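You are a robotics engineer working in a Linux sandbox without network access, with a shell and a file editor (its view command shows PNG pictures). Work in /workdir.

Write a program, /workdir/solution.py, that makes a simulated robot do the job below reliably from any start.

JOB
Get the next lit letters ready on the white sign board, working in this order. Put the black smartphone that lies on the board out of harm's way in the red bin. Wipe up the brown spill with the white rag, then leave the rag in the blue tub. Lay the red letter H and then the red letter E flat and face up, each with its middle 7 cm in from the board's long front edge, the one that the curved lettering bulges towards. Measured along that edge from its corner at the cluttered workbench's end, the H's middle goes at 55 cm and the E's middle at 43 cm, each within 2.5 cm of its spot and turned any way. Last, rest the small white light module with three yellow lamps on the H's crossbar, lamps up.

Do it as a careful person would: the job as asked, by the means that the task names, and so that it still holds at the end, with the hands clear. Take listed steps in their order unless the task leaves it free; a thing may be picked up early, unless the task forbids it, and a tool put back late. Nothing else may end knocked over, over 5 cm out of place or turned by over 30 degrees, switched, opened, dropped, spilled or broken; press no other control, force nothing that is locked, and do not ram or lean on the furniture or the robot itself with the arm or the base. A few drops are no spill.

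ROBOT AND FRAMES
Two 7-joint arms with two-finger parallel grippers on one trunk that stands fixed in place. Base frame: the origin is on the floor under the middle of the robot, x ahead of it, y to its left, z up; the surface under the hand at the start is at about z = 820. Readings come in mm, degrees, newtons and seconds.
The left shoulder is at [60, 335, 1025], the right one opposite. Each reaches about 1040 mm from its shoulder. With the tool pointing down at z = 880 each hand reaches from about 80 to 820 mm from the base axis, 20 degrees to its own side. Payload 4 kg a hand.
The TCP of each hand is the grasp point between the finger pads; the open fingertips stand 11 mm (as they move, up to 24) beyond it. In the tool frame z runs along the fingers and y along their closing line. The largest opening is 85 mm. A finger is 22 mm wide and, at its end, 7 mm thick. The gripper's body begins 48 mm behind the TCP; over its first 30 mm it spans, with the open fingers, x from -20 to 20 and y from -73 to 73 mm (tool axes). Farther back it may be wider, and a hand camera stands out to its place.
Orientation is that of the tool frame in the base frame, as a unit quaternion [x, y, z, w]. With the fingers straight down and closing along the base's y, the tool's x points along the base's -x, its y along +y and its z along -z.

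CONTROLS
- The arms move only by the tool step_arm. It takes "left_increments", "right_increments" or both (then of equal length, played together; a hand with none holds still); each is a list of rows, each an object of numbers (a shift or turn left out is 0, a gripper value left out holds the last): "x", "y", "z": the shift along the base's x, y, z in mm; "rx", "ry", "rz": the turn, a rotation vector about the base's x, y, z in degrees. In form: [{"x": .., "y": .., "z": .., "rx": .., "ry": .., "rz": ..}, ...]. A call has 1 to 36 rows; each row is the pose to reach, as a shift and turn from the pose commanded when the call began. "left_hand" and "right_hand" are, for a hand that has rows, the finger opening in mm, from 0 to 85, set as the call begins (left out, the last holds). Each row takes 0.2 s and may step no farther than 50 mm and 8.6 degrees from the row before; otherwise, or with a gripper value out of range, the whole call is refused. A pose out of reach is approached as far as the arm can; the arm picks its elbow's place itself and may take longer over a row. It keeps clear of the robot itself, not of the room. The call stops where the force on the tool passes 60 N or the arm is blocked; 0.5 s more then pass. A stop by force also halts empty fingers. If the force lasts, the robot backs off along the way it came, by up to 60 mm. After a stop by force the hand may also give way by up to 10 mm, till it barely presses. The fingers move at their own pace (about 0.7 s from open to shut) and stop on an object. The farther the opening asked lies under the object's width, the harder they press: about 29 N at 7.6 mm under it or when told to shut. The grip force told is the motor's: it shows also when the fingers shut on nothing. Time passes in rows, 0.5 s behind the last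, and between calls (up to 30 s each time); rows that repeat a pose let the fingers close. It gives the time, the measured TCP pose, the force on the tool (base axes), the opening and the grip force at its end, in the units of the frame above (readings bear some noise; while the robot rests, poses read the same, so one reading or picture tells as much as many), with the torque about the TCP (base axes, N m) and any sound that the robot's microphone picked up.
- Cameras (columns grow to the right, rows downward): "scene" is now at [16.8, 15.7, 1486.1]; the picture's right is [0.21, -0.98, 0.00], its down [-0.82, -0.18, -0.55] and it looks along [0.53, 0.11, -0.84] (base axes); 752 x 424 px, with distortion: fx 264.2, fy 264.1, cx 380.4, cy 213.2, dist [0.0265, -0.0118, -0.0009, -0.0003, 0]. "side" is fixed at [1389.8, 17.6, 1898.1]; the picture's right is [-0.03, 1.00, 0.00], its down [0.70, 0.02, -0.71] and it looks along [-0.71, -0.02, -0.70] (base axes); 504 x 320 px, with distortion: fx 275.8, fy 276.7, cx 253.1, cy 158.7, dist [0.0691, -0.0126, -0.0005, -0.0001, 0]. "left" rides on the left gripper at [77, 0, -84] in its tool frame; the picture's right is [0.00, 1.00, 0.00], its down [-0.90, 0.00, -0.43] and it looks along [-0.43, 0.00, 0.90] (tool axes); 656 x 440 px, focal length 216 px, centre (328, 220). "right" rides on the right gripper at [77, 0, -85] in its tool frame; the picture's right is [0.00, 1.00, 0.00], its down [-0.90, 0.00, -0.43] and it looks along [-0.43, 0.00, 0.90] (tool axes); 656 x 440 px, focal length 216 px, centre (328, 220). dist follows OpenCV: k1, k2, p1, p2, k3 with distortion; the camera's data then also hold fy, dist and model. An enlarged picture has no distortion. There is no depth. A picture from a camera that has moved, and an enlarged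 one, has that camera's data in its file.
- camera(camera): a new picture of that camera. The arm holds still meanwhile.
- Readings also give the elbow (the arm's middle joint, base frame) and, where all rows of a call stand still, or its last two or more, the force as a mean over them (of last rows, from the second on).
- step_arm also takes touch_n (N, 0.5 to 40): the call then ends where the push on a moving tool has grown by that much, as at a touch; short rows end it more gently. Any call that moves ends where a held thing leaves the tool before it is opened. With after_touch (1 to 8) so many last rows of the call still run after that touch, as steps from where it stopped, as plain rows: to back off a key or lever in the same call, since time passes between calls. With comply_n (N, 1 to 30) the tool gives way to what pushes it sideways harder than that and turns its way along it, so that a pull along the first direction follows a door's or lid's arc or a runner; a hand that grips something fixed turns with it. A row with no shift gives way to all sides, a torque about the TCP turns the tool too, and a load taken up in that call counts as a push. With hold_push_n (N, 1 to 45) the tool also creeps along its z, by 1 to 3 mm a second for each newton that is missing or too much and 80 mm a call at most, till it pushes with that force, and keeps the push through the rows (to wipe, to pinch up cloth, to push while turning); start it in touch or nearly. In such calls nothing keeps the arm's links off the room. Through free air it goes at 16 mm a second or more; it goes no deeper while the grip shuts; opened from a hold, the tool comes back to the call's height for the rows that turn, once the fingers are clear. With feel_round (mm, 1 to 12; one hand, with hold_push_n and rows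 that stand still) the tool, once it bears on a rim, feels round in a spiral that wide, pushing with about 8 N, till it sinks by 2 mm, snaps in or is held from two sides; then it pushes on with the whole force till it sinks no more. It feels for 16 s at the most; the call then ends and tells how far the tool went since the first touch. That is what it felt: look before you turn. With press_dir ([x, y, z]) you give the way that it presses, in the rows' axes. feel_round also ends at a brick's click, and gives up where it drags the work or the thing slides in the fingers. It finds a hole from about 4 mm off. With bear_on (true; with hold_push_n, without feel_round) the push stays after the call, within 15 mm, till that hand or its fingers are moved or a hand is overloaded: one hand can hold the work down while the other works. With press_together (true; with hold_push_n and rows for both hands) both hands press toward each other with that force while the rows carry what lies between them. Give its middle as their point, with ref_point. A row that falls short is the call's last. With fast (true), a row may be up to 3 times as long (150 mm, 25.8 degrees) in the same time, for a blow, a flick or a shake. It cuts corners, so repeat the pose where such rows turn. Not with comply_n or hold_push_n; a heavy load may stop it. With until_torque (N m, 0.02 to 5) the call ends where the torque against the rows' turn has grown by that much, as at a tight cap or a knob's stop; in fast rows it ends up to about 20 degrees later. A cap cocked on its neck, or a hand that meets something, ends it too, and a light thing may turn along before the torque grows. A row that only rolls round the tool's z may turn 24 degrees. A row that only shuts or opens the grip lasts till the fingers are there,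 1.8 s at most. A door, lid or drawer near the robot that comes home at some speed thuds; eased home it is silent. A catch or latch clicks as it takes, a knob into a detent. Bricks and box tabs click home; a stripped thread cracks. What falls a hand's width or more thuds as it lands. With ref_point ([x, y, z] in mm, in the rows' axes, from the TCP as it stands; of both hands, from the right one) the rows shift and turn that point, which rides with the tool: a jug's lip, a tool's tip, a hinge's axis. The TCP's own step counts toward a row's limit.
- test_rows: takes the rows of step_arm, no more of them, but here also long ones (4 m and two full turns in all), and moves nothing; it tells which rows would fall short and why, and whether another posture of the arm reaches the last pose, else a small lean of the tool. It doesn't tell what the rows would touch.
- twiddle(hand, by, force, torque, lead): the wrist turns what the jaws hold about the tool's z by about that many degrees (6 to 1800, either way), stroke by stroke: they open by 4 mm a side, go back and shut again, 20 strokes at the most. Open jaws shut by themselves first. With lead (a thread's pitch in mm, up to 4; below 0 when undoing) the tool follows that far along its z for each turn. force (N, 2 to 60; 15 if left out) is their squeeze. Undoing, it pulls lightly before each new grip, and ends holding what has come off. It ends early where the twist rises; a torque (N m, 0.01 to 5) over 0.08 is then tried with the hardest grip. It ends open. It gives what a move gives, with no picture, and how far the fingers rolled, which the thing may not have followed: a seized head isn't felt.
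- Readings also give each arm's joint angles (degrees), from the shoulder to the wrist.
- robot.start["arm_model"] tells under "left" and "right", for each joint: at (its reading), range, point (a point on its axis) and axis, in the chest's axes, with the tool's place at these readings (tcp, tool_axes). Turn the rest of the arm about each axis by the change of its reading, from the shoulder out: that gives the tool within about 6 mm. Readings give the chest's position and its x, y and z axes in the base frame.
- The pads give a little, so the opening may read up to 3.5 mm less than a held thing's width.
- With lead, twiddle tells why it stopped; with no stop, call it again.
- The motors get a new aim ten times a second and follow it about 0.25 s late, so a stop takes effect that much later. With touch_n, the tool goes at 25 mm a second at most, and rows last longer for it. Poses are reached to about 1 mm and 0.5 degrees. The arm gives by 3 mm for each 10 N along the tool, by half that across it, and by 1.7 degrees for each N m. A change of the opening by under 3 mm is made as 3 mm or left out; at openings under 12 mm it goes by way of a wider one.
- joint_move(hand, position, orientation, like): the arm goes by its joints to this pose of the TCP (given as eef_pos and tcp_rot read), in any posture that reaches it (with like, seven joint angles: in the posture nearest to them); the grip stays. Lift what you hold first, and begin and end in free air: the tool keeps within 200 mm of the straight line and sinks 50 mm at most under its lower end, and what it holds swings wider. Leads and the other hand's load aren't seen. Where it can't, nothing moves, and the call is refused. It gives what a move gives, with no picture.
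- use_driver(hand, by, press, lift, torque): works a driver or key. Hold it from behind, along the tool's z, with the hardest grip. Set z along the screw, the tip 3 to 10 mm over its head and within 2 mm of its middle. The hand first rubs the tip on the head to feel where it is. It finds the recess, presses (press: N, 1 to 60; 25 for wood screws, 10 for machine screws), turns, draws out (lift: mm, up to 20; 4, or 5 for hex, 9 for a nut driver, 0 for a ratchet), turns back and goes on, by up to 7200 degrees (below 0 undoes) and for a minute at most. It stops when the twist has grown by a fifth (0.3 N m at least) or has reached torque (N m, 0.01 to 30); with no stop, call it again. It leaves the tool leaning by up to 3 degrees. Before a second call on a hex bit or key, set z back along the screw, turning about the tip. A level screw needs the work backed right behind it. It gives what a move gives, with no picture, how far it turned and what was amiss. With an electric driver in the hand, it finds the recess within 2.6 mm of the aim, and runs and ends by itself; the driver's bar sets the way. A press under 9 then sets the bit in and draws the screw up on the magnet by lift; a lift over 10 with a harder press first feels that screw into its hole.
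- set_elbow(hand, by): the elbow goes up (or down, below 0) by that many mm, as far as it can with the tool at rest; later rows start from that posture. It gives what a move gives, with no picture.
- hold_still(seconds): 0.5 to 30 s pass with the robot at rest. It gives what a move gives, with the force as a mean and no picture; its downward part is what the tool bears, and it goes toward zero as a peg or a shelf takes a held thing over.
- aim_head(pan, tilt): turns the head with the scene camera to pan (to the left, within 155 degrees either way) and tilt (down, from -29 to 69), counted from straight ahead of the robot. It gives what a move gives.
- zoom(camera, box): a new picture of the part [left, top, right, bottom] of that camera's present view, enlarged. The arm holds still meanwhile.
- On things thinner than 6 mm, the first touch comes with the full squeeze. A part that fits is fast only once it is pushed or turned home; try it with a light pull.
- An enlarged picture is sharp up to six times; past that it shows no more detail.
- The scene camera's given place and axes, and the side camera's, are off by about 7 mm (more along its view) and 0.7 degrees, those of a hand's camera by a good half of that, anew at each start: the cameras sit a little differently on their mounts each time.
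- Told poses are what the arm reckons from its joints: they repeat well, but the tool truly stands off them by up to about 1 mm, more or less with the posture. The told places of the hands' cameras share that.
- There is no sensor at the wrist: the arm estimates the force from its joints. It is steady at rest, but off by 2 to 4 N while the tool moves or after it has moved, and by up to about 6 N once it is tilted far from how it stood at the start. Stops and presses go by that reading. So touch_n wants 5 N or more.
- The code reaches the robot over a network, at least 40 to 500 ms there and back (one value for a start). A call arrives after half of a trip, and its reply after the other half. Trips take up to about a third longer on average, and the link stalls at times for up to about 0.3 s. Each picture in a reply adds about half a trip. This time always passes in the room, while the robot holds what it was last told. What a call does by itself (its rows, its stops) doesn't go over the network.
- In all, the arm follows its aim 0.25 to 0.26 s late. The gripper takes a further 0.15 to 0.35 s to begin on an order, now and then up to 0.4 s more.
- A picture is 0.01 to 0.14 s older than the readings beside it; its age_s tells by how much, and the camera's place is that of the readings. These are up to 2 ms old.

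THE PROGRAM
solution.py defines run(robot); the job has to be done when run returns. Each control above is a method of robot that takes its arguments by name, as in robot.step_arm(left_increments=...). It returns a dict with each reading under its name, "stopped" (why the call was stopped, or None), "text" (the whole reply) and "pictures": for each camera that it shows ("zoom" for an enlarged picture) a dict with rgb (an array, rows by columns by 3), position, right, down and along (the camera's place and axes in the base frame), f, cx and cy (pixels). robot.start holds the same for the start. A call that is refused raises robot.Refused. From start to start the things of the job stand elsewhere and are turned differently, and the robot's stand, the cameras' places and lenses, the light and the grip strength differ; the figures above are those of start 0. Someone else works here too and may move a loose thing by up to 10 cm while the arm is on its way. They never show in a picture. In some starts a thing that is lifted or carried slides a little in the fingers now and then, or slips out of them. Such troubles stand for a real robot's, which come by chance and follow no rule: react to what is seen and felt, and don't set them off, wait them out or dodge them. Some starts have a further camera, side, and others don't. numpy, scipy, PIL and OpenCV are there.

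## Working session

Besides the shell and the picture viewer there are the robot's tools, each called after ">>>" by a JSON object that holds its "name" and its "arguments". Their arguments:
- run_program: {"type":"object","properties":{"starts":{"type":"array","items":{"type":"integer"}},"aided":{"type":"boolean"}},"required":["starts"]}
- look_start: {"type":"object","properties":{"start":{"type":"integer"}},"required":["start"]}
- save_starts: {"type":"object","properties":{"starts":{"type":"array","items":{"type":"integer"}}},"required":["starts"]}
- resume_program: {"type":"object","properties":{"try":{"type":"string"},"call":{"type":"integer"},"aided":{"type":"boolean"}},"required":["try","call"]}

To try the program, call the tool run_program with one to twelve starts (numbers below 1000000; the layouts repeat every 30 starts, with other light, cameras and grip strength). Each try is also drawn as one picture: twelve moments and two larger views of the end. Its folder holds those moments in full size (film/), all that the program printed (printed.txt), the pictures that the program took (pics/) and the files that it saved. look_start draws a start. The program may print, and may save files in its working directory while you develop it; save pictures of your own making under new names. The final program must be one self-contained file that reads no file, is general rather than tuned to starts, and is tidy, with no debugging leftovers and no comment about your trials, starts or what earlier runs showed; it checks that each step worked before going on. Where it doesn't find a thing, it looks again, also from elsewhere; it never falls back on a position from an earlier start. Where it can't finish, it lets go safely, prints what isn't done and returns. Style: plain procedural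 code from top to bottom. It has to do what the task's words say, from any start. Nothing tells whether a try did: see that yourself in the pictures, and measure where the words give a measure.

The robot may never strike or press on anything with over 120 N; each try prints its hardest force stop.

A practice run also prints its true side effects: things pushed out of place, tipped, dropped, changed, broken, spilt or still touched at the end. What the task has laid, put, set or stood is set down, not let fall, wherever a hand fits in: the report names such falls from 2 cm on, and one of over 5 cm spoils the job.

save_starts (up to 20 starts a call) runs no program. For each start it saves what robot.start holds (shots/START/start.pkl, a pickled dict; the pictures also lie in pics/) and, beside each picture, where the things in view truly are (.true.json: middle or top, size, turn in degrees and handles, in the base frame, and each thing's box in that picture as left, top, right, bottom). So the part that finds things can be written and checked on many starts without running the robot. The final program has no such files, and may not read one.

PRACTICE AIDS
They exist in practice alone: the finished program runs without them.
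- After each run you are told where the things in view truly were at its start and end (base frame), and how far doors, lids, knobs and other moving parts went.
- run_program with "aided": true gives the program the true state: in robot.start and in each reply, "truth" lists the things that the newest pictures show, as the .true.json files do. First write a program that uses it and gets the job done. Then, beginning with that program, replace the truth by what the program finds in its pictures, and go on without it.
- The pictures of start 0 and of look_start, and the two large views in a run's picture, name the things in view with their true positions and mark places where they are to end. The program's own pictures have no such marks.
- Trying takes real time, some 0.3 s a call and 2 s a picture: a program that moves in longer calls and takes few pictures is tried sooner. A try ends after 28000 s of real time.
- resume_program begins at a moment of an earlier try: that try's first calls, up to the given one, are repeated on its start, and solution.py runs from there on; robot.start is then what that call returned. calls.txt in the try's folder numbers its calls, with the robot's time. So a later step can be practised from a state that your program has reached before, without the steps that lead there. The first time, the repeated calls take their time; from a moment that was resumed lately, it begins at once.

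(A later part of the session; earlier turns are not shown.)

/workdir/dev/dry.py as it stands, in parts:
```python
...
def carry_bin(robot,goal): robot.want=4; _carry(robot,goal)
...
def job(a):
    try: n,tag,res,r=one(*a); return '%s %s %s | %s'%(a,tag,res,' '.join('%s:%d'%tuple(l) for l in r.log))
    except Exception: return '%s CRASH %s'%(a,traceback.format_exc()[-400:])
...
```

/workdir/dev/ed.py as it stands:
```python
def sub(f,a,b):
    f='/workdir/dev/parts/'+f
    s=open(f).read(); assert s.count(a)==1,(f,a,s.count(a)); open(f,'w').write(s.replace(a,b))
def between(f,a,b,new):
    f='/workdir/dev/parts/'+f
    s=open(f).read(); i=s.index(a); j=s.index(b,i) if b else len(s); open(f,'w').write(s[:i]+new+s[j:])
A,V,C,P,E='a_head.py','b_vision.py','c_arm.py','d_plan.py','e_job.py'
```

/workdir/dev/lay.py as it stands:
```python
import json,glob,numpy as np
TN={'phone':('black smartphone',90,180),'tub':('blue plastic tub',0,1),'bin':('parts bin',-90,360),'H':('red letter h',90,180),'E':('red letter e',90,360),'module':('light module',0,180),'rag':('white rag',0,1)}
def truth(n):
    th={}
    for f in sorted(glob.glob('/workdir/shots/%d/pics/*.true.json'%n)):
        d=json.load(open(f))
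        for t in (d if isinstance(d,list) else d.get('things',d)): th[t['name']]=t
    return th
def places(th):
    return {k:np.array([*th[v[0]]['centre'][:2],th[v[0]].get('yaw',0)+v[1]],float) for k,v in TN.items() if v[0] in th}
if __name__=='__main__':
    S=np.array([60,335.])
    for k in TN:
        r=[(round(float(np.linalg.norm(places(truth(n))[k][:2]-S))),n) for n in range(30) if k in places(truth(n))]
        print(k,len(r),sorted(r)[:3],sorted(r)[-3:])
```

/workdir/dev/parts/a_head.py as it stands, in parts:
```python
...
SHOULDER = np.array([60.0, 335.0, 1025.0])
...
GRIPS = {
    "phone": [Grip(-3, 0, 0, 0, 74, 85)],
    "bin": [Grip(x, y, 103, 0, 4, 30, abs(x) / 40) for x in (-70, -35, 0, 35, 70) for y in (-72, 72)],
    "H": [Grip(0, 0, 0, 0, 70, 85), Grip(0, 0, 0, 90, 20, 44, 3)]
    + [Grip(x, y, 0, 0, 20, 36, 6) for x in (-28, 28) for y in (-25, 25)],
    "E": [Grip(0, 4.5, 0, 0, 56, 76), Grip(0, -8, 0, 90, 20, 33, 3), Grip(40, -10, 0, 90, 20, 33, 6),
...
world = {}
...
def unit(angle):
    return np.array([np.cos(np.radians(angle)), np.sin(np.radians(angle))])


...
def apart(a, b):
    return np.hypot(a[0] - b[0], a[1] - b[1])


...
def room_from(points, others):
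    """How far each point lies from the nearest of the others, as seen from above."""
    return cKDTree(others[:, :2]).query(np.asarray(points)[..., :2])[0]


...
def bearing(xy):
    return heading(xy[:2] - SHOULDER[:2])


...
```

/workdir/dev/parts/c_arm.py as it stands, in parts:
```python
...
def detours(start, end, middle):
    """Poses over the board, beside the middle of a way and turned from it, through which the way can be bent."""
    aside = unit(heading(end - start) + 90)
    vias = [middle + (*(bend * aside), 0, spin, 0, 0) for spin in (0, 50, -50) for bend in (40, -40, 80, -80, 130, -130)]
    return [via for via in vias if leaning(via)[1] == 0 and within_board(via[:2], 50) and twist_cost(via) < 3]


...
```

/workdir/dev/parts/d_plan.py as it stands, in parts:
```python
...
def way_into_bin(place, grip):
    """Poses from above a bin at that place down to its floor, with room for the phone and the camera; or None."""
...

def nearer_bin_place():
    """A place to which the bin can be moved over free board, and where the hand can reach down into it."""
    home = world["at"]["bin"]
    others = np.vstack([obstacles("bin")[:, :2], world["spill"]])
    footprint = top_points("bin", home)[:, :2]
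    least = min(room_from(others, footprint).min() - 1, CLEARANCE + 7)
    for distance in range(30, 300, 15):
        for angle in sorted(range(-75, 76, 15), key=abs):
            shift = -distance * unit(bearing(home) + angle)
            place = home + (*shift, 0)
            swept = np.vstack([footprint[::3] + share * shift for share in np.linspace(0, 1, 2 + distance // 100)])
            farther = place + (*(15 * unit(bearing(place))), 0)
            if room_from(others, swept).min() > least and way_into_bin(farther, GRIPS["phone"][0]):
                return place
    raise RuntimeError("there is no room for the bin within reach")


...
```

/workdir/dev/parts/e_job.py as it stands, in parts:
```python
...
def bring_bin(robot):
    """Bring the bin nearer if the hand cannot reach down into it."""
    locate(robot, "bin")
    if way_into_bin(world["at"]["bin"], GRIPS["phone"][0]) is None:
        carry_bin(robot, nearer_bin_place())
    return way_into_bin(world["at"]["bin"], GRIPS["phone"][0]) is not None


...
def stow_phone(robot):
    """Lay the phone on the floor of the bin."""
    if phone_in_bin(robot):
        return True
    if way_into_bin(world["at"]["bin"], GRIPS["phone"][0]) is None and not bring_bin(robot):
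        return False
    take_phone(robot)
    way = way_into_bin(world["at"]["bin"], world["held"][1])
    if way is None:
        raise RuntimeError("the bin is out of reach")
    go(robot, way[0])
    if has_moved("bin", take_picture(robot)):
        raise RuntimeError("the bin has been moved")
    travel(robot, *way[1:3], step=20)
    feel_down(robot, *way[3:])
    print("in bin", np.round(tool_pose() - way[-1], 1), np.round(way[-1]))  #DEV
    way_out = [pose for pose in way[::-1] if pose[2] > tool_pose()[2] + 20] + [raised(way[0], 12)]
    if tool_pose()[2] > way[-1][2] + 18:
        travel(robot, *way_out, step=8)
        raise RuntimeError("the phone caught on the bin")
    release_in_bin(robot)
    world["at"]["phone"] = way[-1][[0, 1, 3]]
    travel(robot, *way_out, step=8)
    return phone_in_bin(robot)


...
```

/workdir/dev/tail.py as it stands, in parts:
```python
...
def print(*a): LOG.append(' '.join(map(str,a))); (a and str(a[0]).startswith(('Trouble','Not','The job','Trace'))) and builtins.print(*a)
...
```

```bash
cd /workdir/dev; python3 - <<'EOF'
from ed import *
sub(C,'''    vias = [middle + (*(bend * aside), 0, spin, 0, 0) for spin in (0, 50, -50) for bend in (40, -40, 80, -80, 130, -130)]
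''','''    bends = [side * bend for bend in (40, 80, 120, 160) for side in (1, -1)]
    vias = [middle + (*(bend * aside), 0, spin, 0, 0) for spin in (0, 50, -50) for bend in bends]
''')
EOF
time python3 dry.py | grep -v "H:[0-3]\?[0-9] "; time python3 dry.py 0 8 > dry.out; grep -c . dry.out; grep "FAIL\|CRASH" dry.out
```

```text
(4, None)   | E:17 phone:27 phone*:165 rag:221 H:57 E:25 module:33
(14, None)   | E:17 phone:27 phone*:165 rag:221 H:49 E:25 module:33
240
(29, 0) bin@2 r763 FAIL put the phone in the bin: the bin is out of reach | E:17 phone:27 phone*:40 phone*:40 phone*:40 phone*:40
(28, 6) phone@4 r722 FAIL put the phone in the bin: the hand finds no way to the phone | E:17
real	0m34.790s
user	1m6.817s
sys	0m0.149s

real	4m18.051s
user	8m30.132s
sys	0m0.213s
```

```bash
cd /workdir/dev; python3 - <<'EOF'
from ed import *
sub(P,'''def nearer_bin_place():''','''def bin_in_reach(place, spare):
    """Whether the phone could be laid into a bin at that place, even if it stood so much farther off."""
    return way_into_bin(place + (*(spare * unit(bearing(place))), 0), GRIPS["phone"][0]) is not None


def nearer_bin_place():''')
sub(P,'''            farther = place + (*(15 * unit(bearing(place))), 0)
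            if room_from(others, swept).min() > least and way_into_bin(farther, GRIPS["phone"][0]):''','''            if room_from(others, swept).min() > least and bin_in_reach(place, 18):''')
sub(E,'''    if way_into_bin(world["at"]["bin"], GRIPS["phone"][0]) is None:
        carry_bin(robot, nearer_bin_place())
    return way_into_bin(world["at"]["bin"], GRIPS["phone"][0]) is not None''','''    if not bin_in_reach(world["at"]["bin"], 8):
        carry_bin(robot, nearer_bin_place())
    return bin_in_reach(world["at"]["bin"], 8)''')
sub(E,'''    if way_into_bin(world["at"]["bin"], GRIPS["phone"][0]) is None and not bring_bin(robot):''','''    if not (bin_in_reach(world["at"]["bin"], 4) or bring_bin(robot)):''')
EOF
python3 - <<'EOF'
import sys; sys.path.insert(0,'/workdir/dev')
from dry import *
print(job((29,0)))
for n in range(30):
    th=truth(n); b=places(th)['bin']; u=unit(bearing(b)); r0=apart(b,SHOULDER); out=[]
    for g in (GRIPS['phone'][0],GRIPS['phone'][0]._replace(z=-10),GRIPS['phone'][0]._replace(z=-10,yaw=180)):
        r=[r for r in range(720,800,2) if way_into_bin(b+(*((r-r0)*u),0),g) is not None]; out.append(max(r,default=0))
    print(n,int(r0),out,end='; ')
EOF
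```

```text
(29, 0) bin@2 r763  | E:17 phone:27 phone*:166 rag:221 H:33 E:17 module:34
0 703 [762, 762, 758]; 1 749 [764, 764, 758]; 2 703 [764, 764, 758]; 3 689 [778, 778, 774]; 4 595 [754, 754, 754]; 5 750 [780, 780, 774]; 6 629 [770, 770, 770]; 7 721 [764, 764, 758]; 8 744 [762, 762, 758]; 9 815 [776, 776, 776]; 10 916 [772, 772, 772]; 11 711 [780, 780, 774]; 12 566 [758, 758, 756]; 13 675 [758, 758, 756]; 14 542 [772, 772, 772]; 15 910 [764, 764, 758]; 16 697 [764, 764, 758]; 17 802 [774, 774, 774]; 18 785 [756, 756, 754]; 19 752 [760, 760, 756]; 20 683 [778, 778, 774]; 21 826 [762, 762, 758]; 22 957 [764, 764, 758]; 23 779 [778, 778, 772]; 24 587 [762, 762, 756]; 25 789 [762, 762, 758]; 26 698 [754, 754, 754]; 27 739 [756, 756, 754]; 28 709 [756, 756, 754]; 29 816 [762, 762, 756]; 
```

```bash
cd /workdir/dev; sed -i 's/bin_in_reach(world\["at"\]\["bin"\], 8)/bin_in_reach(world["at"]["bin"], 10)/; s/bin_in_reach(world\["at"\]\["bin"\], 4)/bin_in_reach(world["at"]["bin"], 7)/' parts/e_job.py; sed -i 's/bin_in_reach(place, 18)/bin_in_reach(place, 20)/' parts/d_plan.py; python3 dry.py | grep -c "FAIL\|CRASH"; python3 build.py dev
```

```text
0
1340 lines
```

>>> {"name": "run_program", "arguments": {"starts": [500,501,502,503,504,505,506,507,508,509]}}

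```text
start 500: the program ran to its end; ended at 519 s after 283 calls; force stops 0; side effects: none; picture: runs/030_start500/film.png
truly, at the start (base frame, mm): black smartphone middle [596.0, 499.0, 825.0], turned 105.0 degrees; parts bin middle [650.0, 681.0, 882.0], turned -77.0 degrees; white rag middle [455.0, 248.0, 827.0], its own corners [[387.0, 243.0, 822.0], [408.0, 218.0, 821.0], [490.0, 191.0, 821.0], [458.0, 189.0, 827.0]], 52% lying open; blue plastic tub middle [643.0, 348.0, 843.0], turned 4.0 degrees; red letter h middle [244.0, 705.0, 825.0], turned -90.0 degrees; sign board top [540.0, 300.0, 820.0], turned -90.0 degrees; red letter e middle [192.0, 555.0, 825.0], turned -90.0 degrees; light module middle [328.0, 497.0, 823.0], turned 148.0 degrees; blue backing liner middle [435.0, 10.0, 829.0], its own corners [[362.0, 21.0, 826.0], [780.0, 146.0, 823.0], [780.0, 146.0, 829.0], [361.0, 17.0, 822.0]], 99% lying open; self-adhesive light strip middle [434.0, 10.0, 829.0], its own corners [[402.0, 5.0, 821.0], [781.0, 145.0, 823.0], [781.0, 145.0, 829.0], [401.0, 0.0, 821.0]], 98% lying open; curled blue liner scrap middle [305.0, -19.0, 834.0], its own corners [[338.0, -92.0, 837.0], [335.0, 11.0, 829.0], [339.0, 13.0, 827.0], [338.0, -87.0, 837.0]], 66% lying open
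truly, at the end (base frame, mm): black smartphone middle [626.0, 675.0, 829.0], turned 103.0 degrees; parts bin middle [650.0, 681.0, 883.0], turned -77.0 degrees; white rag middle [638.0, 346.0, 834.0], its own corners [[585.0, 337.0, 851.0], [599.0, 322.0, 825.0], [676.0, 328.0, 824.0], [646.0, 305.0, 824.0]], 30% lying open; blue plastic tub middle [643.0, 348.0, 843.0], turned 4.0 degrees; red letter h middle [203.0, 235.0, 826.0], turned -130.0 degrees; sign board top [540.0, 300.0, 820.0], turned -90.0 degrees; red letter e middle [200.0, 116.0, 825.0], turned -140.0 degrees; light module middle [202.0, 234.0, 833.0], turned -130.0 degrees; curled blue liner scrap middle [305.0, -19.0, 834.0], its own corners [[338.0, -92.0, 837.0], [335.0, 11.0, 829.0], [339.0, 13.0, 827.0], [338.0, -87.0, 837.0]], 66% lying open; self-adhesive light strip middle [434.0, 10.0, 829.0], its own corners [[402.0, 5.0, 821.0], [781.0, 145.0, 823.0], [781.0, 145.0, 829.0], [401.0, 0.0, 821.0]], 98% lying open; blue backing liner middle [435.0, 10.0, 829.0], its own corners [[362.0, 21.0, 826.0], [780.0, 146.0, 823.0], [780.0, 146.0, 829.0], [361.0, 17.0, 822.0]], 99% lying open; small black relay middle [604.0, -624.0, 814.0], turned -86.0 degrees
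truly, parts that move: black smartphone side button slides from 0 (shut) to 1 (open) mm: -0 at the start, -0 to -0 on the way, -0 at the end
Trouble: the module is no longer in the fingers.
Trouble: the module is no longer in the fingers.
Trouble: the module is no longer in the fingers.
The job is done.

start 501: the program ran to its end; ended at 436 s after 230 calls; force stops 0; side effects: none; picture: runs/030_start501/film.png
truly, at the start (base frame, mm): black smartphone middle [704.0, 307.0, 825.0], turned 124.0 degrees; parts bin middle [818.0, 665.0, 883.0], turned 147.0 degrees; white rag middle [505.0, 148.0, 827.0], its own corners [[437.0, 143.0, 822.0], [458.0, 118.0, 821.0], [540.0, 91.0, 821.0], [508.0, 89.0, 827.0]], 52% lying open; blue plastic tub middle [670.0, 140.0, 843.0], turned -90.0 degrees; red letter h middle [295.0, 607.0, 825.0], turned -90.0 degrees; sign board top [590.0, 200.0, 820.0], turned -90.0 degrees; red letter e middle [253.0, 393.0, 825.0], turned -90.0 degrees; light module middle [493.0, 284.0, 822.0], turned -54.0 degrees; curled blue liner scrap middle [355.0, -119.0, 834.0], its own corners [[388.0, -192.0, 837.0], [385.0, -89.0, 829.0], [389.0, -87.0, 827.0], [388.0, -187.0, 837.0]], 66% lying open; self-adhesive light strip middle [484.0, -90.0, 829.0], its own corners [[452.0, -95.0, 821.0], [831.0, 45.0, 823.0], [831.0, 45.0, 829.0], [451.0, -100.0, 821.0]], 98% lying open; blue backing liner middle [485.0, -90.0, 829.0], its own corners [[412.0, -79.0, 826.0], [830.0, 46.0, 823.0], [830.0, 46.0, 829.0], [411.0, -83.0, 822.0]], 99% lying open
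truly, at the end (base frame, mm): black smartphone middle [827.0, 667.0, 829.0], turned 147.0 degrees; parts bin middle [821.0, 665.0, 883.0], turned 147.0 degrees; white rag middle [667.0, 142.0, 837.0], its own corners [[618.0, 117.0, 840.0], [642.0, 110.0, 824.0], [712.0, 111.0, 828.0], [692.0, 107.0, 825.0]], 29% lying open; blue plastic tub middle [670.0, 140.0, 843.0], turned -90.0 degrees; red letter h middle [248.0, 140.0, 825.0], turned -140.0 degrees; sign board top [590.0, 200.0, 820.0], turned -90.0 degrees; red letter e middle [251.0, 20.0, 825.0], turned 110.0 degrees; light module middle [248.0, 138.0, 832.0], turned 40.0 degrees; curled blue liner scrap middle [355.0, -119.0, 834.0], its own corners [[388.0, -192.0, 837.0], [385.0, -89.0, 829.0], [389.0, -87.0, 827.0], [388.0, -187.0, 837.0]], 66% lying open; self-adhesive light strip middle [484.0, -90.0, 829.0], its own corners [[452.0, -95.0, 821.0], [831.0, 45.0, 823.0], [831.0, 45.0, 829.0], [451.0, -100.0, 821.0]], 98% lying open; blue backing liner middle [485.0, -90.0, 829.0], its own corners [[412.0, -79.0, 826.0], [830.0, 46.0, 823.0], [830.0, 46.0, 829.0], [411.0, -83.0, 822.0]], 99% lying open
truly, parts that move: black smartphone side button slides from 0 (shut) to 1 (open) mm: -0 at the start, -0 to -0 on the way, -0 at the end
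Trouble: the E is no longer in the fingers.
The job is done.

start 502: the program ran to its end; ended at 465 s after 211 calls; force stops 0; side effects: none; picture: runs/030_start502/film.png
truly, at the start (base frame, mm): black smartphone middle [714.0, 441.0, 825.0], turned 108.0 degrees; parts bin middle [902.0, 791.0, 883.0], turned 140.0 degrees; white rag middle [555.0, 248.0, 827.0], its own corners [[487.0, 243.0, 822.0], [508.0, 218.0, 821.0], [590.0, 191.0, 821.0], [558.0, 189.0, 827.0]], 52% lying open; blue plastic tub middle [702.0, 256.0, 843.0], turned 82.0 degrees; red letter h middle [310.0, 711.0, 825.0], turned -90.0 degrees; sign board top [640.0, 300.0, 820.0], turned -90.0 degrees; red letter e middle [272.0, 473.0, 825.0], turned -90.0 degrees; light module middle [461.0, 394.0, 822.0], turned -27.0 degrees; curled blue liner scrap middle [405.0, -19.0, 834.0], its own corners [[438.0, -92.0, 837.0], [435.0, 11.0, 829.0], [439.0, 13.0, 827.0], [438.0, -87.0, 837.0]], 66% lying open; self-adhesive light strip middle [534.0, 10.0, 829.0], its own corners [[502.0, 5.0, 821.0], [881.0, 145.0, 823.0], [881.0, 145.0, 829.0], [501.0, 0.0, 821.0]], 98% lying open; blue backing liner middle [535.0, 10.0, 829.0], its own corners [[462.0, 21.0, 826.0], [880.0, 146.0, 823.0], [880.0, 146.0, 829.0], [461.0, 17.0, 822.0]], 99% lying open
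truly, at the end (base frame, mm): black smartphone middle [906.0, 796.0, 830.0], turned 140.0 degrees; parts bin middle [903.0, 794.0, 883.0], turned 140.0 degrees; white rag middle [701.0, 258.0, 837.0], its own corners [[643.0, 257.0, 853.0], [656.0, 242.0, 825.0], [733.0, 247.0, 828.0], [710.0, 233.0, 824.0]], 27% lying open; blue plastic tub middle [702.0, 256.0, 843.0], turned 82.0 degrees; red letter h middle [299.0, 241.0, 826.0], turned -110.0 degrees; sign board top [640.0, 300.0, 820.0], turned -90.0 degrees; red letter e middle [298.0, 121.0, 825.0], turned -130.0 degrees; light module middle [297.0, 242.0, 833.0], turned -110.0 degrees; curled blue liner scrap middle [405.0, -19.0, 834.0], its own corners [[438.0, -92.0, 837.0], [435.0, 11.0, 829.0], [439.0, 13.0, 827.0], [438.0, -87.0, 837.0]], 66% lying open; self-adhesive light strip middle [534.0, 10.0, 829.0], its own corners [[502.0, 5.0, 821.0], [881.0, 145.0, 823.0], [881.0, 145.0, 829.0], [501.0, 0.0, 821.0]], 98% lying open; blue backing liner middle [535.0, 10.0, 829.0], its own corners [[462.0, 21.0, 826.0], [880.0, 146.0, 823.0], [880.0, 146.0, 829.0], [461.0, 17.0, 822.0]], 99% lying open
truly, parts that move: black smartphone side button slides from 0 (shut) to 1 (open) mm: -0 at the start, -0 to -0 on the way, -0 at the end
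The job is done.

start 503: the program ran to its end; ended at 394 s after 195 calls; force stops 0; side effects: none; picture: runs/030_start503/film.png
truly, at the start (base frame, mm): black smartphone middle [623.0, 398.0, 825.0], turned 89.0 degrees; parts bin middle [769.0, 659.0, 883.0], turned -46.0 degrees; white rag middle [505.0, 148.0, 827.0], its own corners [[437.0, 143.0, 822.0], [458.0, 118.0, 821.0], [540.0, 91.0, 821.0], [508.0, 89.0, 827.0]], 52% lying open; blue plastic tub middle [698.0, 209.0, 843.0], turned -156.0 degrees; red letter h middle [283.0, 577.0, 825.0], turned -90.0 degrees; sign board top [590.0, 200.0, 820.0], turned -90.0 degrees; red letter e middle [265.0, 454.0, 825.0], turned -90.0 degrees; light module middle [368.0, 471.0, 823.0], turned 40.0 degrees; curled blue liner scrap middle [355.0, -119.0, 834.0], its own corners [[388.0, -192.0, 837.0], [385.0, -89.0, 829.0], [389.0, -87.0, 827.0], [388.0, -187.0, 837.0]], 66% lying open; self-adhesive light strip middle [484.0, -90.0, 829.0], its own corners [[452.0, -95.0, 821.0], [831.0, 45.0, 823.0], [831.0, 45.0, 829.0], [451.0, -100.0, 821.0]], 98% lying open; blue backing liner middle [485.0, -90.0, 829.0], its own corners [[412.0, -79.0, 826.0], [830.0, 46.0, 823.0], [830.0, 46.0, 829.0], [411.0, -83.0, 822.0]], 99% lying open
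truly, at the end (base frame, mm): black smartphone middle [751.0, 642.0, 829.0], turned 134.0 degrees; parts bin middle [768.0, 659.0, 883.0], turned -46.0 degrees; white rag middle [696.0, 210.0, 839.0], its own corners [[647.0, 186.0, 827.0], [680.0, 178.0, 827.0], [746.0, 192.0, 828.0], [722.0, 186.0, 827.0]], 25% lying open; blue plastic tub middle [698.0, 209.0, 843.0], turned -156.0 degrees; red letter h middle [248.0, 138.0, 825.0], turned -140.0 degrees; sign board top [590.0, 200.0, 820.0], turned -90.0 degrees; red letter e middle [247.0, 19.0, 825.0], turned 110.0 degrees; light module middle [247.0, 138.0, 832.0], turned 40.0 degrees; curled blue liner scrap middle [355.0, -119.0, 834.0], its own corners [[388.0, -192.0, 837.0], [385.0, -89.0, 829.0], [389.0, -87.0, 827.0], [388.0, -187.0, 837.0]], 66% lying open; self-adhesive light strip middle [484.0, -90.0, 829.0], its own corners [[452.0, -95.0, 821.0], [831.0, 45.0, 823.0], [831.0, 45.0, 829.0], [451.0, -100.0, 821.0]], 98% lying open; blue backing liner middle [485.0, -90.0, 829.0], its own corners [[412.0, -79.0, 826.0], [830.0, 46.0, 823.0], [830.0, 46.0, 829.0], [411.0, -83.0, 822.0]], 99% lying open
truly, parts that move: black smartphone side button slides from 0 (shut) to 1 (open) mm: -0 at the start, -0 to -0 on the way, -0 at the end
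The job is done.

start 504: the program ran to its end; ended at 358 s after 179 calls; force stops 0; side effects: none; picture: runs/030_start504/film.png
truly, at the start (base frame, mm): black smartphone middle [623.0, 483.0, 825.0], turned -86.0 degrees; parts bin middle [498.0, 727.0, 884.0], turned 90.0 degrees; white rag middle [505.0, 248.0, 827.0], its own corners [[437.0, 243.0, 822.0], [458.0, 218.0, 821.0], [540.0, 191.0, 821.0], [508.0, 189.0, 827.0]], 52% lying open; blue plastic tub middle [670.0, 240.0, 843.0], turned -90.0 degrees; red letter h middle [259.0, 541.0, 825.0], turned -90.0 degrees; sign board top [590.0, 300.0, 820.0], turned -90.0 degrees; red letter e middle [229.0, 383.0, 825.0], turned -90.0 degrees; light module middle [385.0, 309.0, 822.0], turned -82.0 degrees; curled blue liner scrap middle [355.0, -19.0, 834.0], its own corners [[388.0, -92.0, 837.0], [385.0, 11.0, 829.0], [389.0, 13.0, 827.0], [388.0, -87.0, 837.0]], 66% lying open; blue backing liner middle [485.0, 10.0, 829.0], its own corners [[412.0, 21.0, 826.0], [830.0, 146.0, 823.0], [830.0, 146.0, 829.0], [411.0, 17.0, 822.0]], 99% lying open; self-adhesive light strip middle [484.0, 10.0, 829.0], its own corners [[452.0, 5.0, 821.0], [831.0, 145.0, 823.0], [831.0, 145.0, 829.0], [451.0, 0.0, 821.0]], 98% lying open
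truly, at the end (base frame, mm): black smartphone middle [505.0, 725.0, 830.0], turned -90.0 degrees; parts bin middle [499.0, 726.0, 884.0], turned 90.0 degrees; white rag middle [666.0, 235.0, 835.0], its own corners [[610.0, 232.0, 856.0], [621.0, 216.0, 827.0], [685.0, 207.0, 824.0], [666.0, 205.0, 824.0]], 27% lying open; blue plastic tub middle [670.0, 240.0, 843.0], turned -90.0 degrees; red letter h middle [248.0, 236.0, 826.0], turned -120.0 degrees; sign board top [590.0, 300.0, 820.0], turned -90.0 degrees; red letter e middle [249.0, 116.0, 825.0], turned -140.0 degrees; light module middle [247.0, 233.0, 833.0], turned 60.0 degrees; curled blue liner scrap middle [355.0, -19.0, 834.0], its own corners [[388.0, -92.0, 837.0], [385.0, 11.0, 829.0], [389.0, 13.0, 827.0], [388.0, -87.0, 837.0]], 66% lying open; self-adhesive light strip middle [484.0, 10.0, 829.0], its own corners [[452.0, 5.0, 821.0], [831.0, 145.0, 823.0], [831.0, 145.0, 829.0], [451.0, 0.0, 821.0]], 98% lying open; blue backing liner middle [485.0, 10.0, 829.0], its own corners [[412.0, 21.0, 826.0], [830.0, 146.0, 823.0], [830.0, 146.0, 829.0], [411.0, 17.0, 822.0]], 99% lying open
truly, parts that move: black smartphone side button slides from 0 (shut) to 1 (open) mm: -0 at the start, -0 to -0 on the way, -0 at the end
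The job is done.

start 505: the program ran to its end; ended at 416 s after 198 calls; force stops 0; side effects: none; picture: runs/030_start505/film.png
truly, at the start (base frame, mm): black smartphone middle [685.0, 390.0, 825.0], turned 88.0 degrees; parts bin middle [777.0, 665.0, 882.0], turned 86.0 degrees; white rag middle [505.0, 248.0, 827.0], its own corners [[437.0, 243.0, 822.0], [458.0, 218.0, 821.0], [540.0, 191.0, 821.0], [508.0, 189.0, 827.0]], 52% lying open; blue plastic tub middle [670.0, 240.0, 843.0], turned -90.0 degrees; red letter h middle [282.0, 744.0, 825.0], turned -90.0 degrees; sign board top [590.0, 300.0, 820.0], turned -90.0 degrees; red letter e middle [261.0, 512.0, 825.0], turned -90.0 degrees; light module middle [295.0, 579.0, 822.0], turned 114.0 degrees; curled blue liner scrap middle [355.0, -19.0, 834.0], its own corners [[388.0, -92.0, 837.0], [385.0, 11.0, 829.0], [389.0, 13.0, 827.0], [388.0, -87.0, 837.0]], 66% lying open; blue backing liner middle [485.0, 10.0, 829.0], its own corners [[412.0, 21.0, 826.0], [830.0, 146.0, 823.0], [830.0, 146.0, 829.0], [411.0, 17.0, 822.0]], 99% lying open; self-adhesive light strip middle [484.0, 10.0, 829.0], its own corners [[452.0, 5.0, 821.0], [831.0, 145.0, 823.0], [831.0, 145.0, 829.0], [451.0, 1.0, 821.0]], 98% lying open
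truly, at the end (base frame, mm): black smartphone middle [784.0, 669.0, 829.0], turned 85.0 degrees; parts bin middle [779.0, 666.0, 883.0], turned 85.0 degrees; white rag middle [668.0, 245.0, 838.0], its own corners [[610.0, 239.0, 855.0], [624.0, 232.0, 829.0], [684.0, 213.0, 824.0], [674.0, 209.0, 825.0]], 26% lying open; blue plastic tub middle [670.0, 240.0, 843.0], turned -90.0 degrees; red letter h middle [248.0, 240.0, 826.0], turned -120.0 degrees; sign board top [590.0, 300.0, 820.0], turned -90.0 degrees; red letter e middle [249.0, 118.0, 825.0], turned -140.0 degrees; light module middle [247.0, 240.0, 833.0], turned 60.0 degrees; curled blue liner scrap middle [355.0, -19.0, 834.0], its own corners [[388.0, -92.0, 837.0], [385.0, 11.0, 829.0], [389.0, 13.0, 827.0], [388.0, -87.0, 837.0]], 66% lying open; self-adhesive light strip middle [484.0, 10.0, 829.0], its own corners [[452.0, 5.0, 821.0], [831.0, 145.0, 823.0], [831.0, 145.0, 829.0], [451.0, 1.0, 821.0]], 98% lying open; blue backing liner middle [485.0, 10.0, 829.0], its own corners [[412.0, 21.0, 826.0], [830.0, 146.0, 823.0], [830.0, 146.0, 829.0], [411.0, 17.0, 822.0]], 99% lying open
truly, parts that move: black smartphone side button slides from 0 (shut) to 1 (open) mm: -0 at the start, -0 to -0 on the way, -0 at the end
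The job is done.

start 506: the program ran to its end; ended at 417 s after 209 calls; force stops 0; side effects: none; picture: runs/030_start506/film.png
truly, at the start (base frame, mm): black smartphone middle [695.0, 494.0, 825.0], turned 26.0 degrees; parts bin middle [594.0, 785.0, 883.0], turned -145.0 degrees; white rag middle [505.0, 248.0, 827.0], its own corners [[437.0, 243.0, 822.0], [458.0, 218.0, 821.0], [540.0, 191.0, 821.0], [508.0, 189.0, 827.0]], 52% lying open; blue plastic tub middle [670.0, 240.0, 843.0], turned -90.0 degrees; red letter h middle [316.0, 620.0, 825.0], turned -90.0 degrees; sign board top [590.0, 300.0, 820.0], turned -90.0 degrees; red letter e middle [258.0, 510.0, 825.0], turned -90.0 degrees; light module middle [292.0, 370.0, 823.0], turned -94.0 degrees; curled blue liner scrap middle [355.0, -19.0, 834.0], its own corners [[388.0, -92.0, 837.0], [385.0, 11.0, 829.0], [389.0, 13.0, 827.0], [388.0, -87.0, 837.0]], 66% lying open; self-adhesive light strip middle [484.0, 10.0, 829.0], its own corners [[452.0, 5.0, 821.0], [831.0, 145.0, 823.0], [831.0, 145.0, 829.0], [451.0, 1.0, 821.0]], 98% lying open; blue backing liner middle [485.0, 10.0, 829.0], its own corners [[412.0, 21.0, 826.0], [830.0, 146.0, 823.0], [830.0, 146.0, 829.0], [411.0, 17.0, 822.0]], 99% lying open
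truly, at the end (base frame, mm): black smartphone middle [590.0, 788.0, 830.0], turned -145.0 degrees; parts bin middle [594.0, 784.0, 883.0], turned -145.0 degrees; white rag middle [668.0, 236.0, 835.0], its own corners [[611.0, 226.0, 851.0], [627.0, 212.0, 827.0], [695.0, 208.0, 824.0], [680.0, 203.0, 824.0]], 31% lying open; blue plastic tub middle [670.0, 240.0, 843.0], turned -90.0 degrees; red letter h middle [247.0, 239.0, 826.0], turned -120.0 degrees; sign board top [590.0, 300.0, 820.0], turned -90.0 degrees; red letter e middle [249.0, 119.0, 825.0], turned -140.0 degrees; light module middle [247.0, 239.0, 833.0], turned -121.0 degrees; curled blue liner scrap middle [355.0, -19.0, 834.0], its own corners [[388.0, -92.0, 837.0], [385.0, 11.0, 829.0], [389.0, 13.0, 827.0], [388.0, -87.0, 837.0]], 66% lying open; self-adhesive light strip middle [484.0, 10.0, 829.0], its own corners [[452.0, 5.0, 821.0], [831.0, 145.0, 823.0], [831.0, 145.0, 829.0], [451.0, 1.0, 821.0]], 98% lying open; blue backing liner middle [485.0, 10.0, 829.0], its own corners [[412.0, 21.0, 826.0], [830.0, 146.0, 823.0], [830.0, 146.0, 829.0], [411.0, 17.0, 822.0]], 99% lying open
truly, parts that move: black smartphone side button slides from 0 (shut) to 1 (open) mm: -0 at the start, -0 to -0 on the way, -0 at the end
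Trouble: the H is no longer in the fingers.
The job is done.

start 507: the program ran to its end; ended at 405 s after 176 calls; force stops 0; side effects: none; picture: runs/030_start507/film.png
truly, at the start (base frame, mm): black smartphone middle [658.0, 430.0, 825.0], turned -146.0 degrees; parts bin middle [689.0, 723.0, 883.0], turned -163.0 degrees; white rag middle [505.0, 148.0, 827.0], its own corners [[437.0, 143.0, 822.0], [458.0, 118.0, 821.0], [540.0, 91.0, 821.0], [508.0, 89.0, 827.0]], 52% lying open; blue plastic tub middle [677.0, 200.0, 843.0], turned 134.0 degrees; red letter h middle [291.0, 579.0, 825.0], turned -90.0 degrees; sign board top [590.0, 200.0, 820.0], turned -90.0 degrees; red letter e middle [238.0, 455.0, 825.0], turned -90.0 degrees; light module middle [335.0, 256.0, 822.0], turned 47.0 degrees; curled blue liner scrap middle [355.0, -119.0, 834.0], its own corners [[388.0, -192.0, 837.0], [385.0, -89.0, 829.0], [389.0, -87.0, 827.0], [388.0, -187.0, 837.0]], 66% lying open; self-adhesive light strip middle [484.0, -90.0, 829.0], its own corners [[452.0, -95.0, 821.0], [831.0, 45.0, 823.0], [831.0, 45.0, 829.0], [451.0, -100.0, 821.0]], 98% lying open; blue backing liner middle [485.0, -90.0, 829.0], its own corners [[412.0, -79.0, 826.0], [830.0, 46.0, 823.0], [830.0, 46.0, 829.0], [411.0, -83.0, 822.0]], 99% lying open
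truly, at the end (base frame, mm): black smartphone middle [692.0, 726.0, 830.0], turned 17.0 degrees; parts bin middle [688.0, 723.0, 883.0], turned -163.0 degrees; white rag middle [674.0, 202.0, 836.0], its own corners [[629.0, 189.0, 824.0], [657.0, 170.0, 825.0], [718.0, 184.0, 824.0], [699.0, 168.0, 825.0]], 27% lying open; blue plastic tub middle [677.0, 200.0, 843.0], turned 134.0 degrees; red letter h middle [247.0, 139.0, 825.0], turned -140.0 degrees; sign board top [590.0, 200.0, 820.0], turned -90.0 degrees; red letter e middle [247.0, 18.0, 825.0], turned 110.0 degrees; light module middle [247.0, 141.0, 832.0], turned 40.0 degrees; curled blue liner scrap middle [355.0, -119.0, 834.0], its own corners [[388.0, -192.0, 837.0], [385.0, -89.0, 829.0], [389.0, -87.0, 827.0], [388.0, -187.0, 837.0]], 66% lying open; self-adhesive light strip middle [484.0, -90.0, 829.0], its own corners [[452.0, -95.0, 821.0], [831.0, 45.0, 823.0], [831.0, 45.0, 829.0], [451.0, -100.0, 821.0]], 98% lying open; blue backing liner middle [485.0, -90.0, 829.0], its own corners [[412.0, -79.0, 826.0], [830.0, 46.0, 823.0], [830.0, 46.0, 829.0], [411.0, -83.0, 822.0]], 99% lying open
truly, parts that move: black smartphone side button slides from 0 (shut) to 1 (open) mm: -0 at the start, -0 to -0 on the way, -0 at the end
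The job is done.

start 508: the program ran to its end; ended at 339 s after 177 calls; force stops 0; side effects: none; picture: runs/030_start508/film.png
truly, at the start (base frame, mm): black smartphone middle [719.0, 445.0, 825.0], turned -166.0 degrees; parts bin middle [657.0, 718.0, 883.0], turned 48.0 degrees; white rag middle [555.0, 248.0, 827.0], its own corners [[487.0, 243.0, 822.0], [508.0, 218.0, 821.0], [590.0, 191.0, 821.0], [558.0, 189.0, 827.0]], 52% lying open; blue plastic tub middle [720.0, 240.0, 843.0], turned -90.0 degrees; red letter h middle [347.0, 563.0, 825.0], turned -90.0 degrees; sign board top [640.0, 300.0, 820.0], turned -90.0 degrees; red letter e middle [311.0, 382.0, 826.0], turned -90.0 degrees; light module middle [460.0, 207.0, 822.0], turned -61.0 degrees; curled blue liner scrap middle [405.0, -19.0, 834.0], its own corners [[438.0, -92.0, 837.0], [435.0, 11.0, 829.0], [439.0, 13.0, 827.0], [438.0, -87.0, 837.0]], 66% lying open; self-adhesive light strip middle [534.0, 10.0, 829.0], its own corners [[502.0, 5.0, 821.0], [881.0, 145.0, 823.0], [881.0, 145.0, 829.0], [501.0, 0.0, 821.0]], 98% lying open; blue backing liner middle [535.0, 10.0, 829.0], its own corners [[462.0, 21.0, 826.0], [880.0, 146.0, 823.0], [880.0, 146.0, 829.0], [461.0, 17.0, 822.0]], 99% lying open
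truly, at the end (base frame, mm): black smartphone middle [658.0, 718.0, 829.0], turned -133.0 degrees; parts bin middle [658.0, 718.0, 883.0], turned 48.0 degrees; white rag middle [720.0, 238.0, 837.0], its own corners [[669.0, 219.0, 829.0], [682.0, 220.0, 826.0], [745.0, 212.0, 824.0], [720.0, 214.0, 824.0]], 27% lying open; blue plastic tub middle [720.0, 240.0, 843.0], turned -90.0 degrees; red letter h middle [297.0, 239.0, 826.0], turned -110.0 degrees; sign board top [640.0, 300.0, 820.0], turned -90.0 degrees; red letter e middle [300.0, 118.0, 825.0], turned -130.0 degrees; light module middle [299.0, 240.0, 833.0], turned -110.0 degrees; curled blue liner scrap middle [405.0, -19.0, 834.0], its own corners [[438.0, -92.0, 837.0], [435.0, 11.0, 829.0], [439.0, 13.0, 827.0], [438.0, -87.0, 837.0]], 66% lying open; self-adhesive light strip middle [534.0, 10.0, 829.0], its own corners [[502.0, 5.0, 821.0], [881.0, 145.0, 823.0], [881.0, 145.0, 829.0], [501.0, 0.0, 821.0]], 98% lying open; blue backing liner middle [535.0, 10.0, 829.0], its own corners [[462.0, 21.0, 826.0], [880.0, 146.0, 823.0], [880.0, 146.0, 829.0], [461.0, 17.0, 822.0]], 99% lying open
truly, parts that move: black smartphone side button slides from 0 (shut) to 1 (open) mm: -0 at the start, -0 to -0 on the way, -0 at the end
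The job is done.

start 509: the program ran to its end; ended at 447 s after 197 calls; force stops 0; side effects: none; picture: runs/030_start509/film.png
truly, at the start (base frame, mm): black smartphone middle [642.0, 509.0, 825.0], turned 84.0 degrees; parts bin middle [671.0, 876.0, 883.0], turned 173.0 degrees; white rag middle [505.0, 298.0, 827.0], its own corners [[437.0, 293.0, 822.0], [458.0, 268.0, 821.0], [540.0, 241.0, 821.0], [508.0, 239.0, 827.0]], 52% lying open; blue plastic tub middle [670.0, 290.0, 843.0], turned -90.0 degrees; red letter h middle [263.0, 620.0, 825.0], turned -90.0 degrees; sign board top [590.0, 350.0, 820.0], turned -90.0 degrees; red letter e middle [221.0, 511.0, 825.0], turned -90.0 degrees; light module middle [218.0, 407.0, 822.0], turned -134.0 degrees; curled blue liner scrap middle [355.0, 31.0, 834.0], its own corners [[388.0, -42.0, 837.0], [385.0, 61.0, 829.0], [389.0, 63.0, 827.0], [388.0, -37.0, 837.0]], 66% lying open; blue backing liner middle [485.0, 60.0, 829.0], its own corners [[412.0, 71.0, 826.0], [830.0, 196.0, 823.0], [830.0, 196.0, 829.0], [411.0, 67.0, 822.0]], 99% lying open; self-adhesive light strip middle [484.0, 60.0, 829.0], its own corners [[452.0, 55.0, 821.0], [831.0, 195.0, 823.0], [831.0, 195.0, 829.0], [451.0, 50.0, 821.0]], 98% lying open
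truly, at the end (base frame, mm): black smartphone middle [675.0, 879.0, 830.0], turned 174.0 degrees; parts bin middle [670.0, 875.0, 883.0], turned 174.0 degrees; white rag middle [671.0, 288.0, 836.0], its own corners [[614.0, 270.0, 854.0], [630.0, 260.0, 825.0], [689.0, 264.0, 824.0], [690.0, 250.0, 827.0]], 29% lying open; blue plastic tub middle [670.0, 290.0, 843.0], turned -90.0 degrees; red letter h middle [248.0, 289.0, 826.0], turned -100.0 degrees; sign board top [590.0, 350.0, 820.0], turned -90.0 degrees; red letter e middle [248.0, 168.0, 825.0], turned -130.0 degrees; light module middle [247.0, 288.0, 833.0], turned 79.0 degrees; curled blue liner scrap middle [355.0, 31.0, 834.0], its own corners [[388.0, -42.0, 837.0], [385.0, 61.0, 829.0], [389.0, 63.0, 827.0], [388.0, -37.0, 837.0]], 66% lying open; self-adhesive light strip middle [484.0, 60.0, 829.0], its own corners [[452.0, 55.0, 821.0], [831.0, 195.0, 823.0], [831.0, 195.0, 829.0], [451.0, 50.0, 821.0]], 98% lying open; blue backing liner middle [485.0, 60.0, 829.0], its own corners [[412.0, 71.0, 826.0], [830.0, 196.0, 823.0], [830.0, 196.0, 829.0], [411.0, 67.0, 822.0]], 99% lying open
truly, parts that move: black smartphone side button slides from 0 (shut) to 1 (open) mm: -0 at the start, -0 to -0 on the way, -0 at the end
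The job is done.
```

```bash
cd /workdir/runs; for d in 030*; do echo $d $(grep -h "  left" $d/log.txt | awk '{print $(NF-1)}' | tr '\n' ' ') "|" $(grep -h "  left" $d/log.txt | tail -1) "| big moves:" $(grep -h "moved [0-9]" $d/log.txt | awk '{for(i=1;i<=NF;i++) if($i=="moved" && $(i+1)>12) printf "%s:%s ",$2,$(i+1)}') "| unseen" $(grep -h UNSEEN $d/log.txt | awk '{printf "%s%s ",$1,$2}'); done; sed -n '/== rest the/,$p' 030_start500/log.txt
```

```text
030_start500 8244 400 0 | left [0, 0, 0, 0] 0.02 0 269.2 | big moves: module:21 module:28 | unseen #49H #55H
030_start501 9012 1052 0 | left [0, 0, 0, 0] 0.02 0 299.4 | big moves: E:78 module:58 | unseen #57H
030_start502 9264 788 0 | left [0, 0, 0, 0] 0.02 0 338.8 | big moves: | unseen
030_start503 8860 536 0 | left [0, 0, 0, 0] 0.02 0 281.6 | big moves: | unseen #49H
030_start504 9920 1316 0 | left [4, 0, 0, 0] 0.02 0 244.9 | big moves: | unseen #47H
030_start505 9452 1880 0 | left [0, 0, 0, 0] 0.02 0 297.8 | big moves: | unseen #50H
030_start506 9596 1400 0 | left [0, 0, 0, 0] 0.02 0 282.2 | big moves: H:23 | unseen
030_start507 8864 2512 0 | left [0, 0, 0, 0] 0.02 0 273.2 | big moves: | unseen
030_start508 10272 1280 0 | left [4, 0, 0, 0] 0.02 0 236.8 | big moves: | unseen
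030_start509 8064 2592 0 | left [0, 0, 0, 0] 0.02 0 319.6 | big moves: | unseen
== rest the module on the H t=346
  #47 H [198 238 150] moved 0 [0.94, 0.49, 0.4] 
  #48 E [198 115 310] moved 0 [0.94, 0.59, 0.27] 
  #49 module [265 499  45] moved 0 [0.85, 0.29, 0.29] 
  #49 H UNSEEN  [] 
  #50 module [265 499  45] moved 0 [0.81, 0.27, 0.27] 
  moved? module [0.  0.2 0. ] 0.81 0.82
module (0, 0, 0, 0, 15, 36, 0, 0) level -0.0
  moved? module [ 0.2  0.4 -0.6] 0.74 0.75
  opening 14.8
Trouble: the module is no longer in the fingers.
  #53 H [198 238 150] moved 1 [0.94, 0.49, 0.4] 
  #54 E [198 115 310] moved 0 [0.94, 0.59, 0.27] 
  #55 module [284 438  42] moved 21 [0.86, 0.29, 0.29] 
  #55 H UNSEEN  [0.0, 0.0, 0.0] 
  #56 module [284 437  42] moved 0 [0.8, 0.27, 0.27] 
  moved? module [ 0.2 -0.2  0. ] 0.81 0.82
module (0, 0, 0, 0, 15, 36, 0, 0) level 0.7
  moved? module [0.2 0.  0. ] 0.7 0.7
  opening 15.2
Trouble: the module is no longer in the fingers.
  #59 H [198 238 150] moved 0 [0.92, 0.48, 0.4] 
  #60 E [198 115 310] moved 0 [0.94, 0.6, 0.26] 
  #61 module [235 274  80] moved 28 [0.83, 0.29, 0.29] 
  #61 H [198 238 150] moved 0 [0.91, 0.48, 0.39] 
  #62 H [198 238 150] moved 0 [0.87, 0.51, 0.38] 
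  moved? H [-0.3  0.3 -0.3] 0.94 0.94
H (-28, 25, 0, 180, 20, 36, 6, -4) level 0.2
  moved? H [-0.3  0.5 -0.3] 0.94 0.95
  opening 20.0
H set down 0.4 [353. 209. 845. -30.  -4.   0.]
  #65 H [340 244 150] moved 1 [0.94, 0.51, 0.35] 
  #66 H [340 244 150] moved 0 [0.94, 0.5, 0.36] 
  #67 module [236 279  92] moved 5 [0.83, 0.28, 0.28] 
  #68 module [236 279  92] moved 0 [0.83, 0.28, 0.28] 
  moved? module [ 0.2 -0.7  0. ] 0.79 0.83
module (0, 0, 0, 180, 15, 36, 0, -14) level -0.1
  moved? module [ 0.2 -0.5  0. ] 0.82 0.84
  opening 15.2
Trouble: the module is no longer in the fingers.
  #71 H [340 244 150] moved 0 [0.94, 0.5, 0.36] 
  #72 module [293 363   1] moved 8 [0.84, 0.29, 0.28] 
  #73 H [340 243 149] moved 0 [0.87, 0.53, 0.33] 
  moved? H [0.  0.3 0.3] 0.91 0.91
H (0, 0, 0, 180, 70, 85, 0, -10) level -0.1
  moved? H [0.3 0.3 0.3] 0.93 0.93
  opening 70.0
H set down 0.9 [200. 237. 838. -40. -10.   0.]
  #76 H [197 238 140] moved 1 [0.94, 0.54, 0.34] 
  #77 E [198 115 311] moved 0 [0.94, 0.58, 0.39] 
  #78 module [293 363   1] moved 0 [0.84, 0.28, 0.28] 
  #78 H [197 237 140] moved 1 [0.92, 0.92, 0.49] 
  #79 module [293 363   1] moved 0 [0.83, 0.27, 0.27] 
  moved? module [ 0.2 -0.2  0. ] 0.84 0.84
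module (0, 0, 0, 0, 15, 36, 0, 0) level -0.1
  moved? module [0.2 0.2 0. ] 0.8 0.8
  opening 14.8
  moved? H [0.8 0.  0. ] 0.93 0.93
module set down 2.3 [199. 236. 854.  50.  -1.   7.]
  #83 E [198 115 310] moved 0 [0.94, 0.39, 0.38] 
  #84 module [201 233  49] moved 6 [0.84, 0.29, 0.29] 
  #84 H [202 233 140] moved 7 [0.76, 0.5, 0.33] 
The job is done.
end t=519
```

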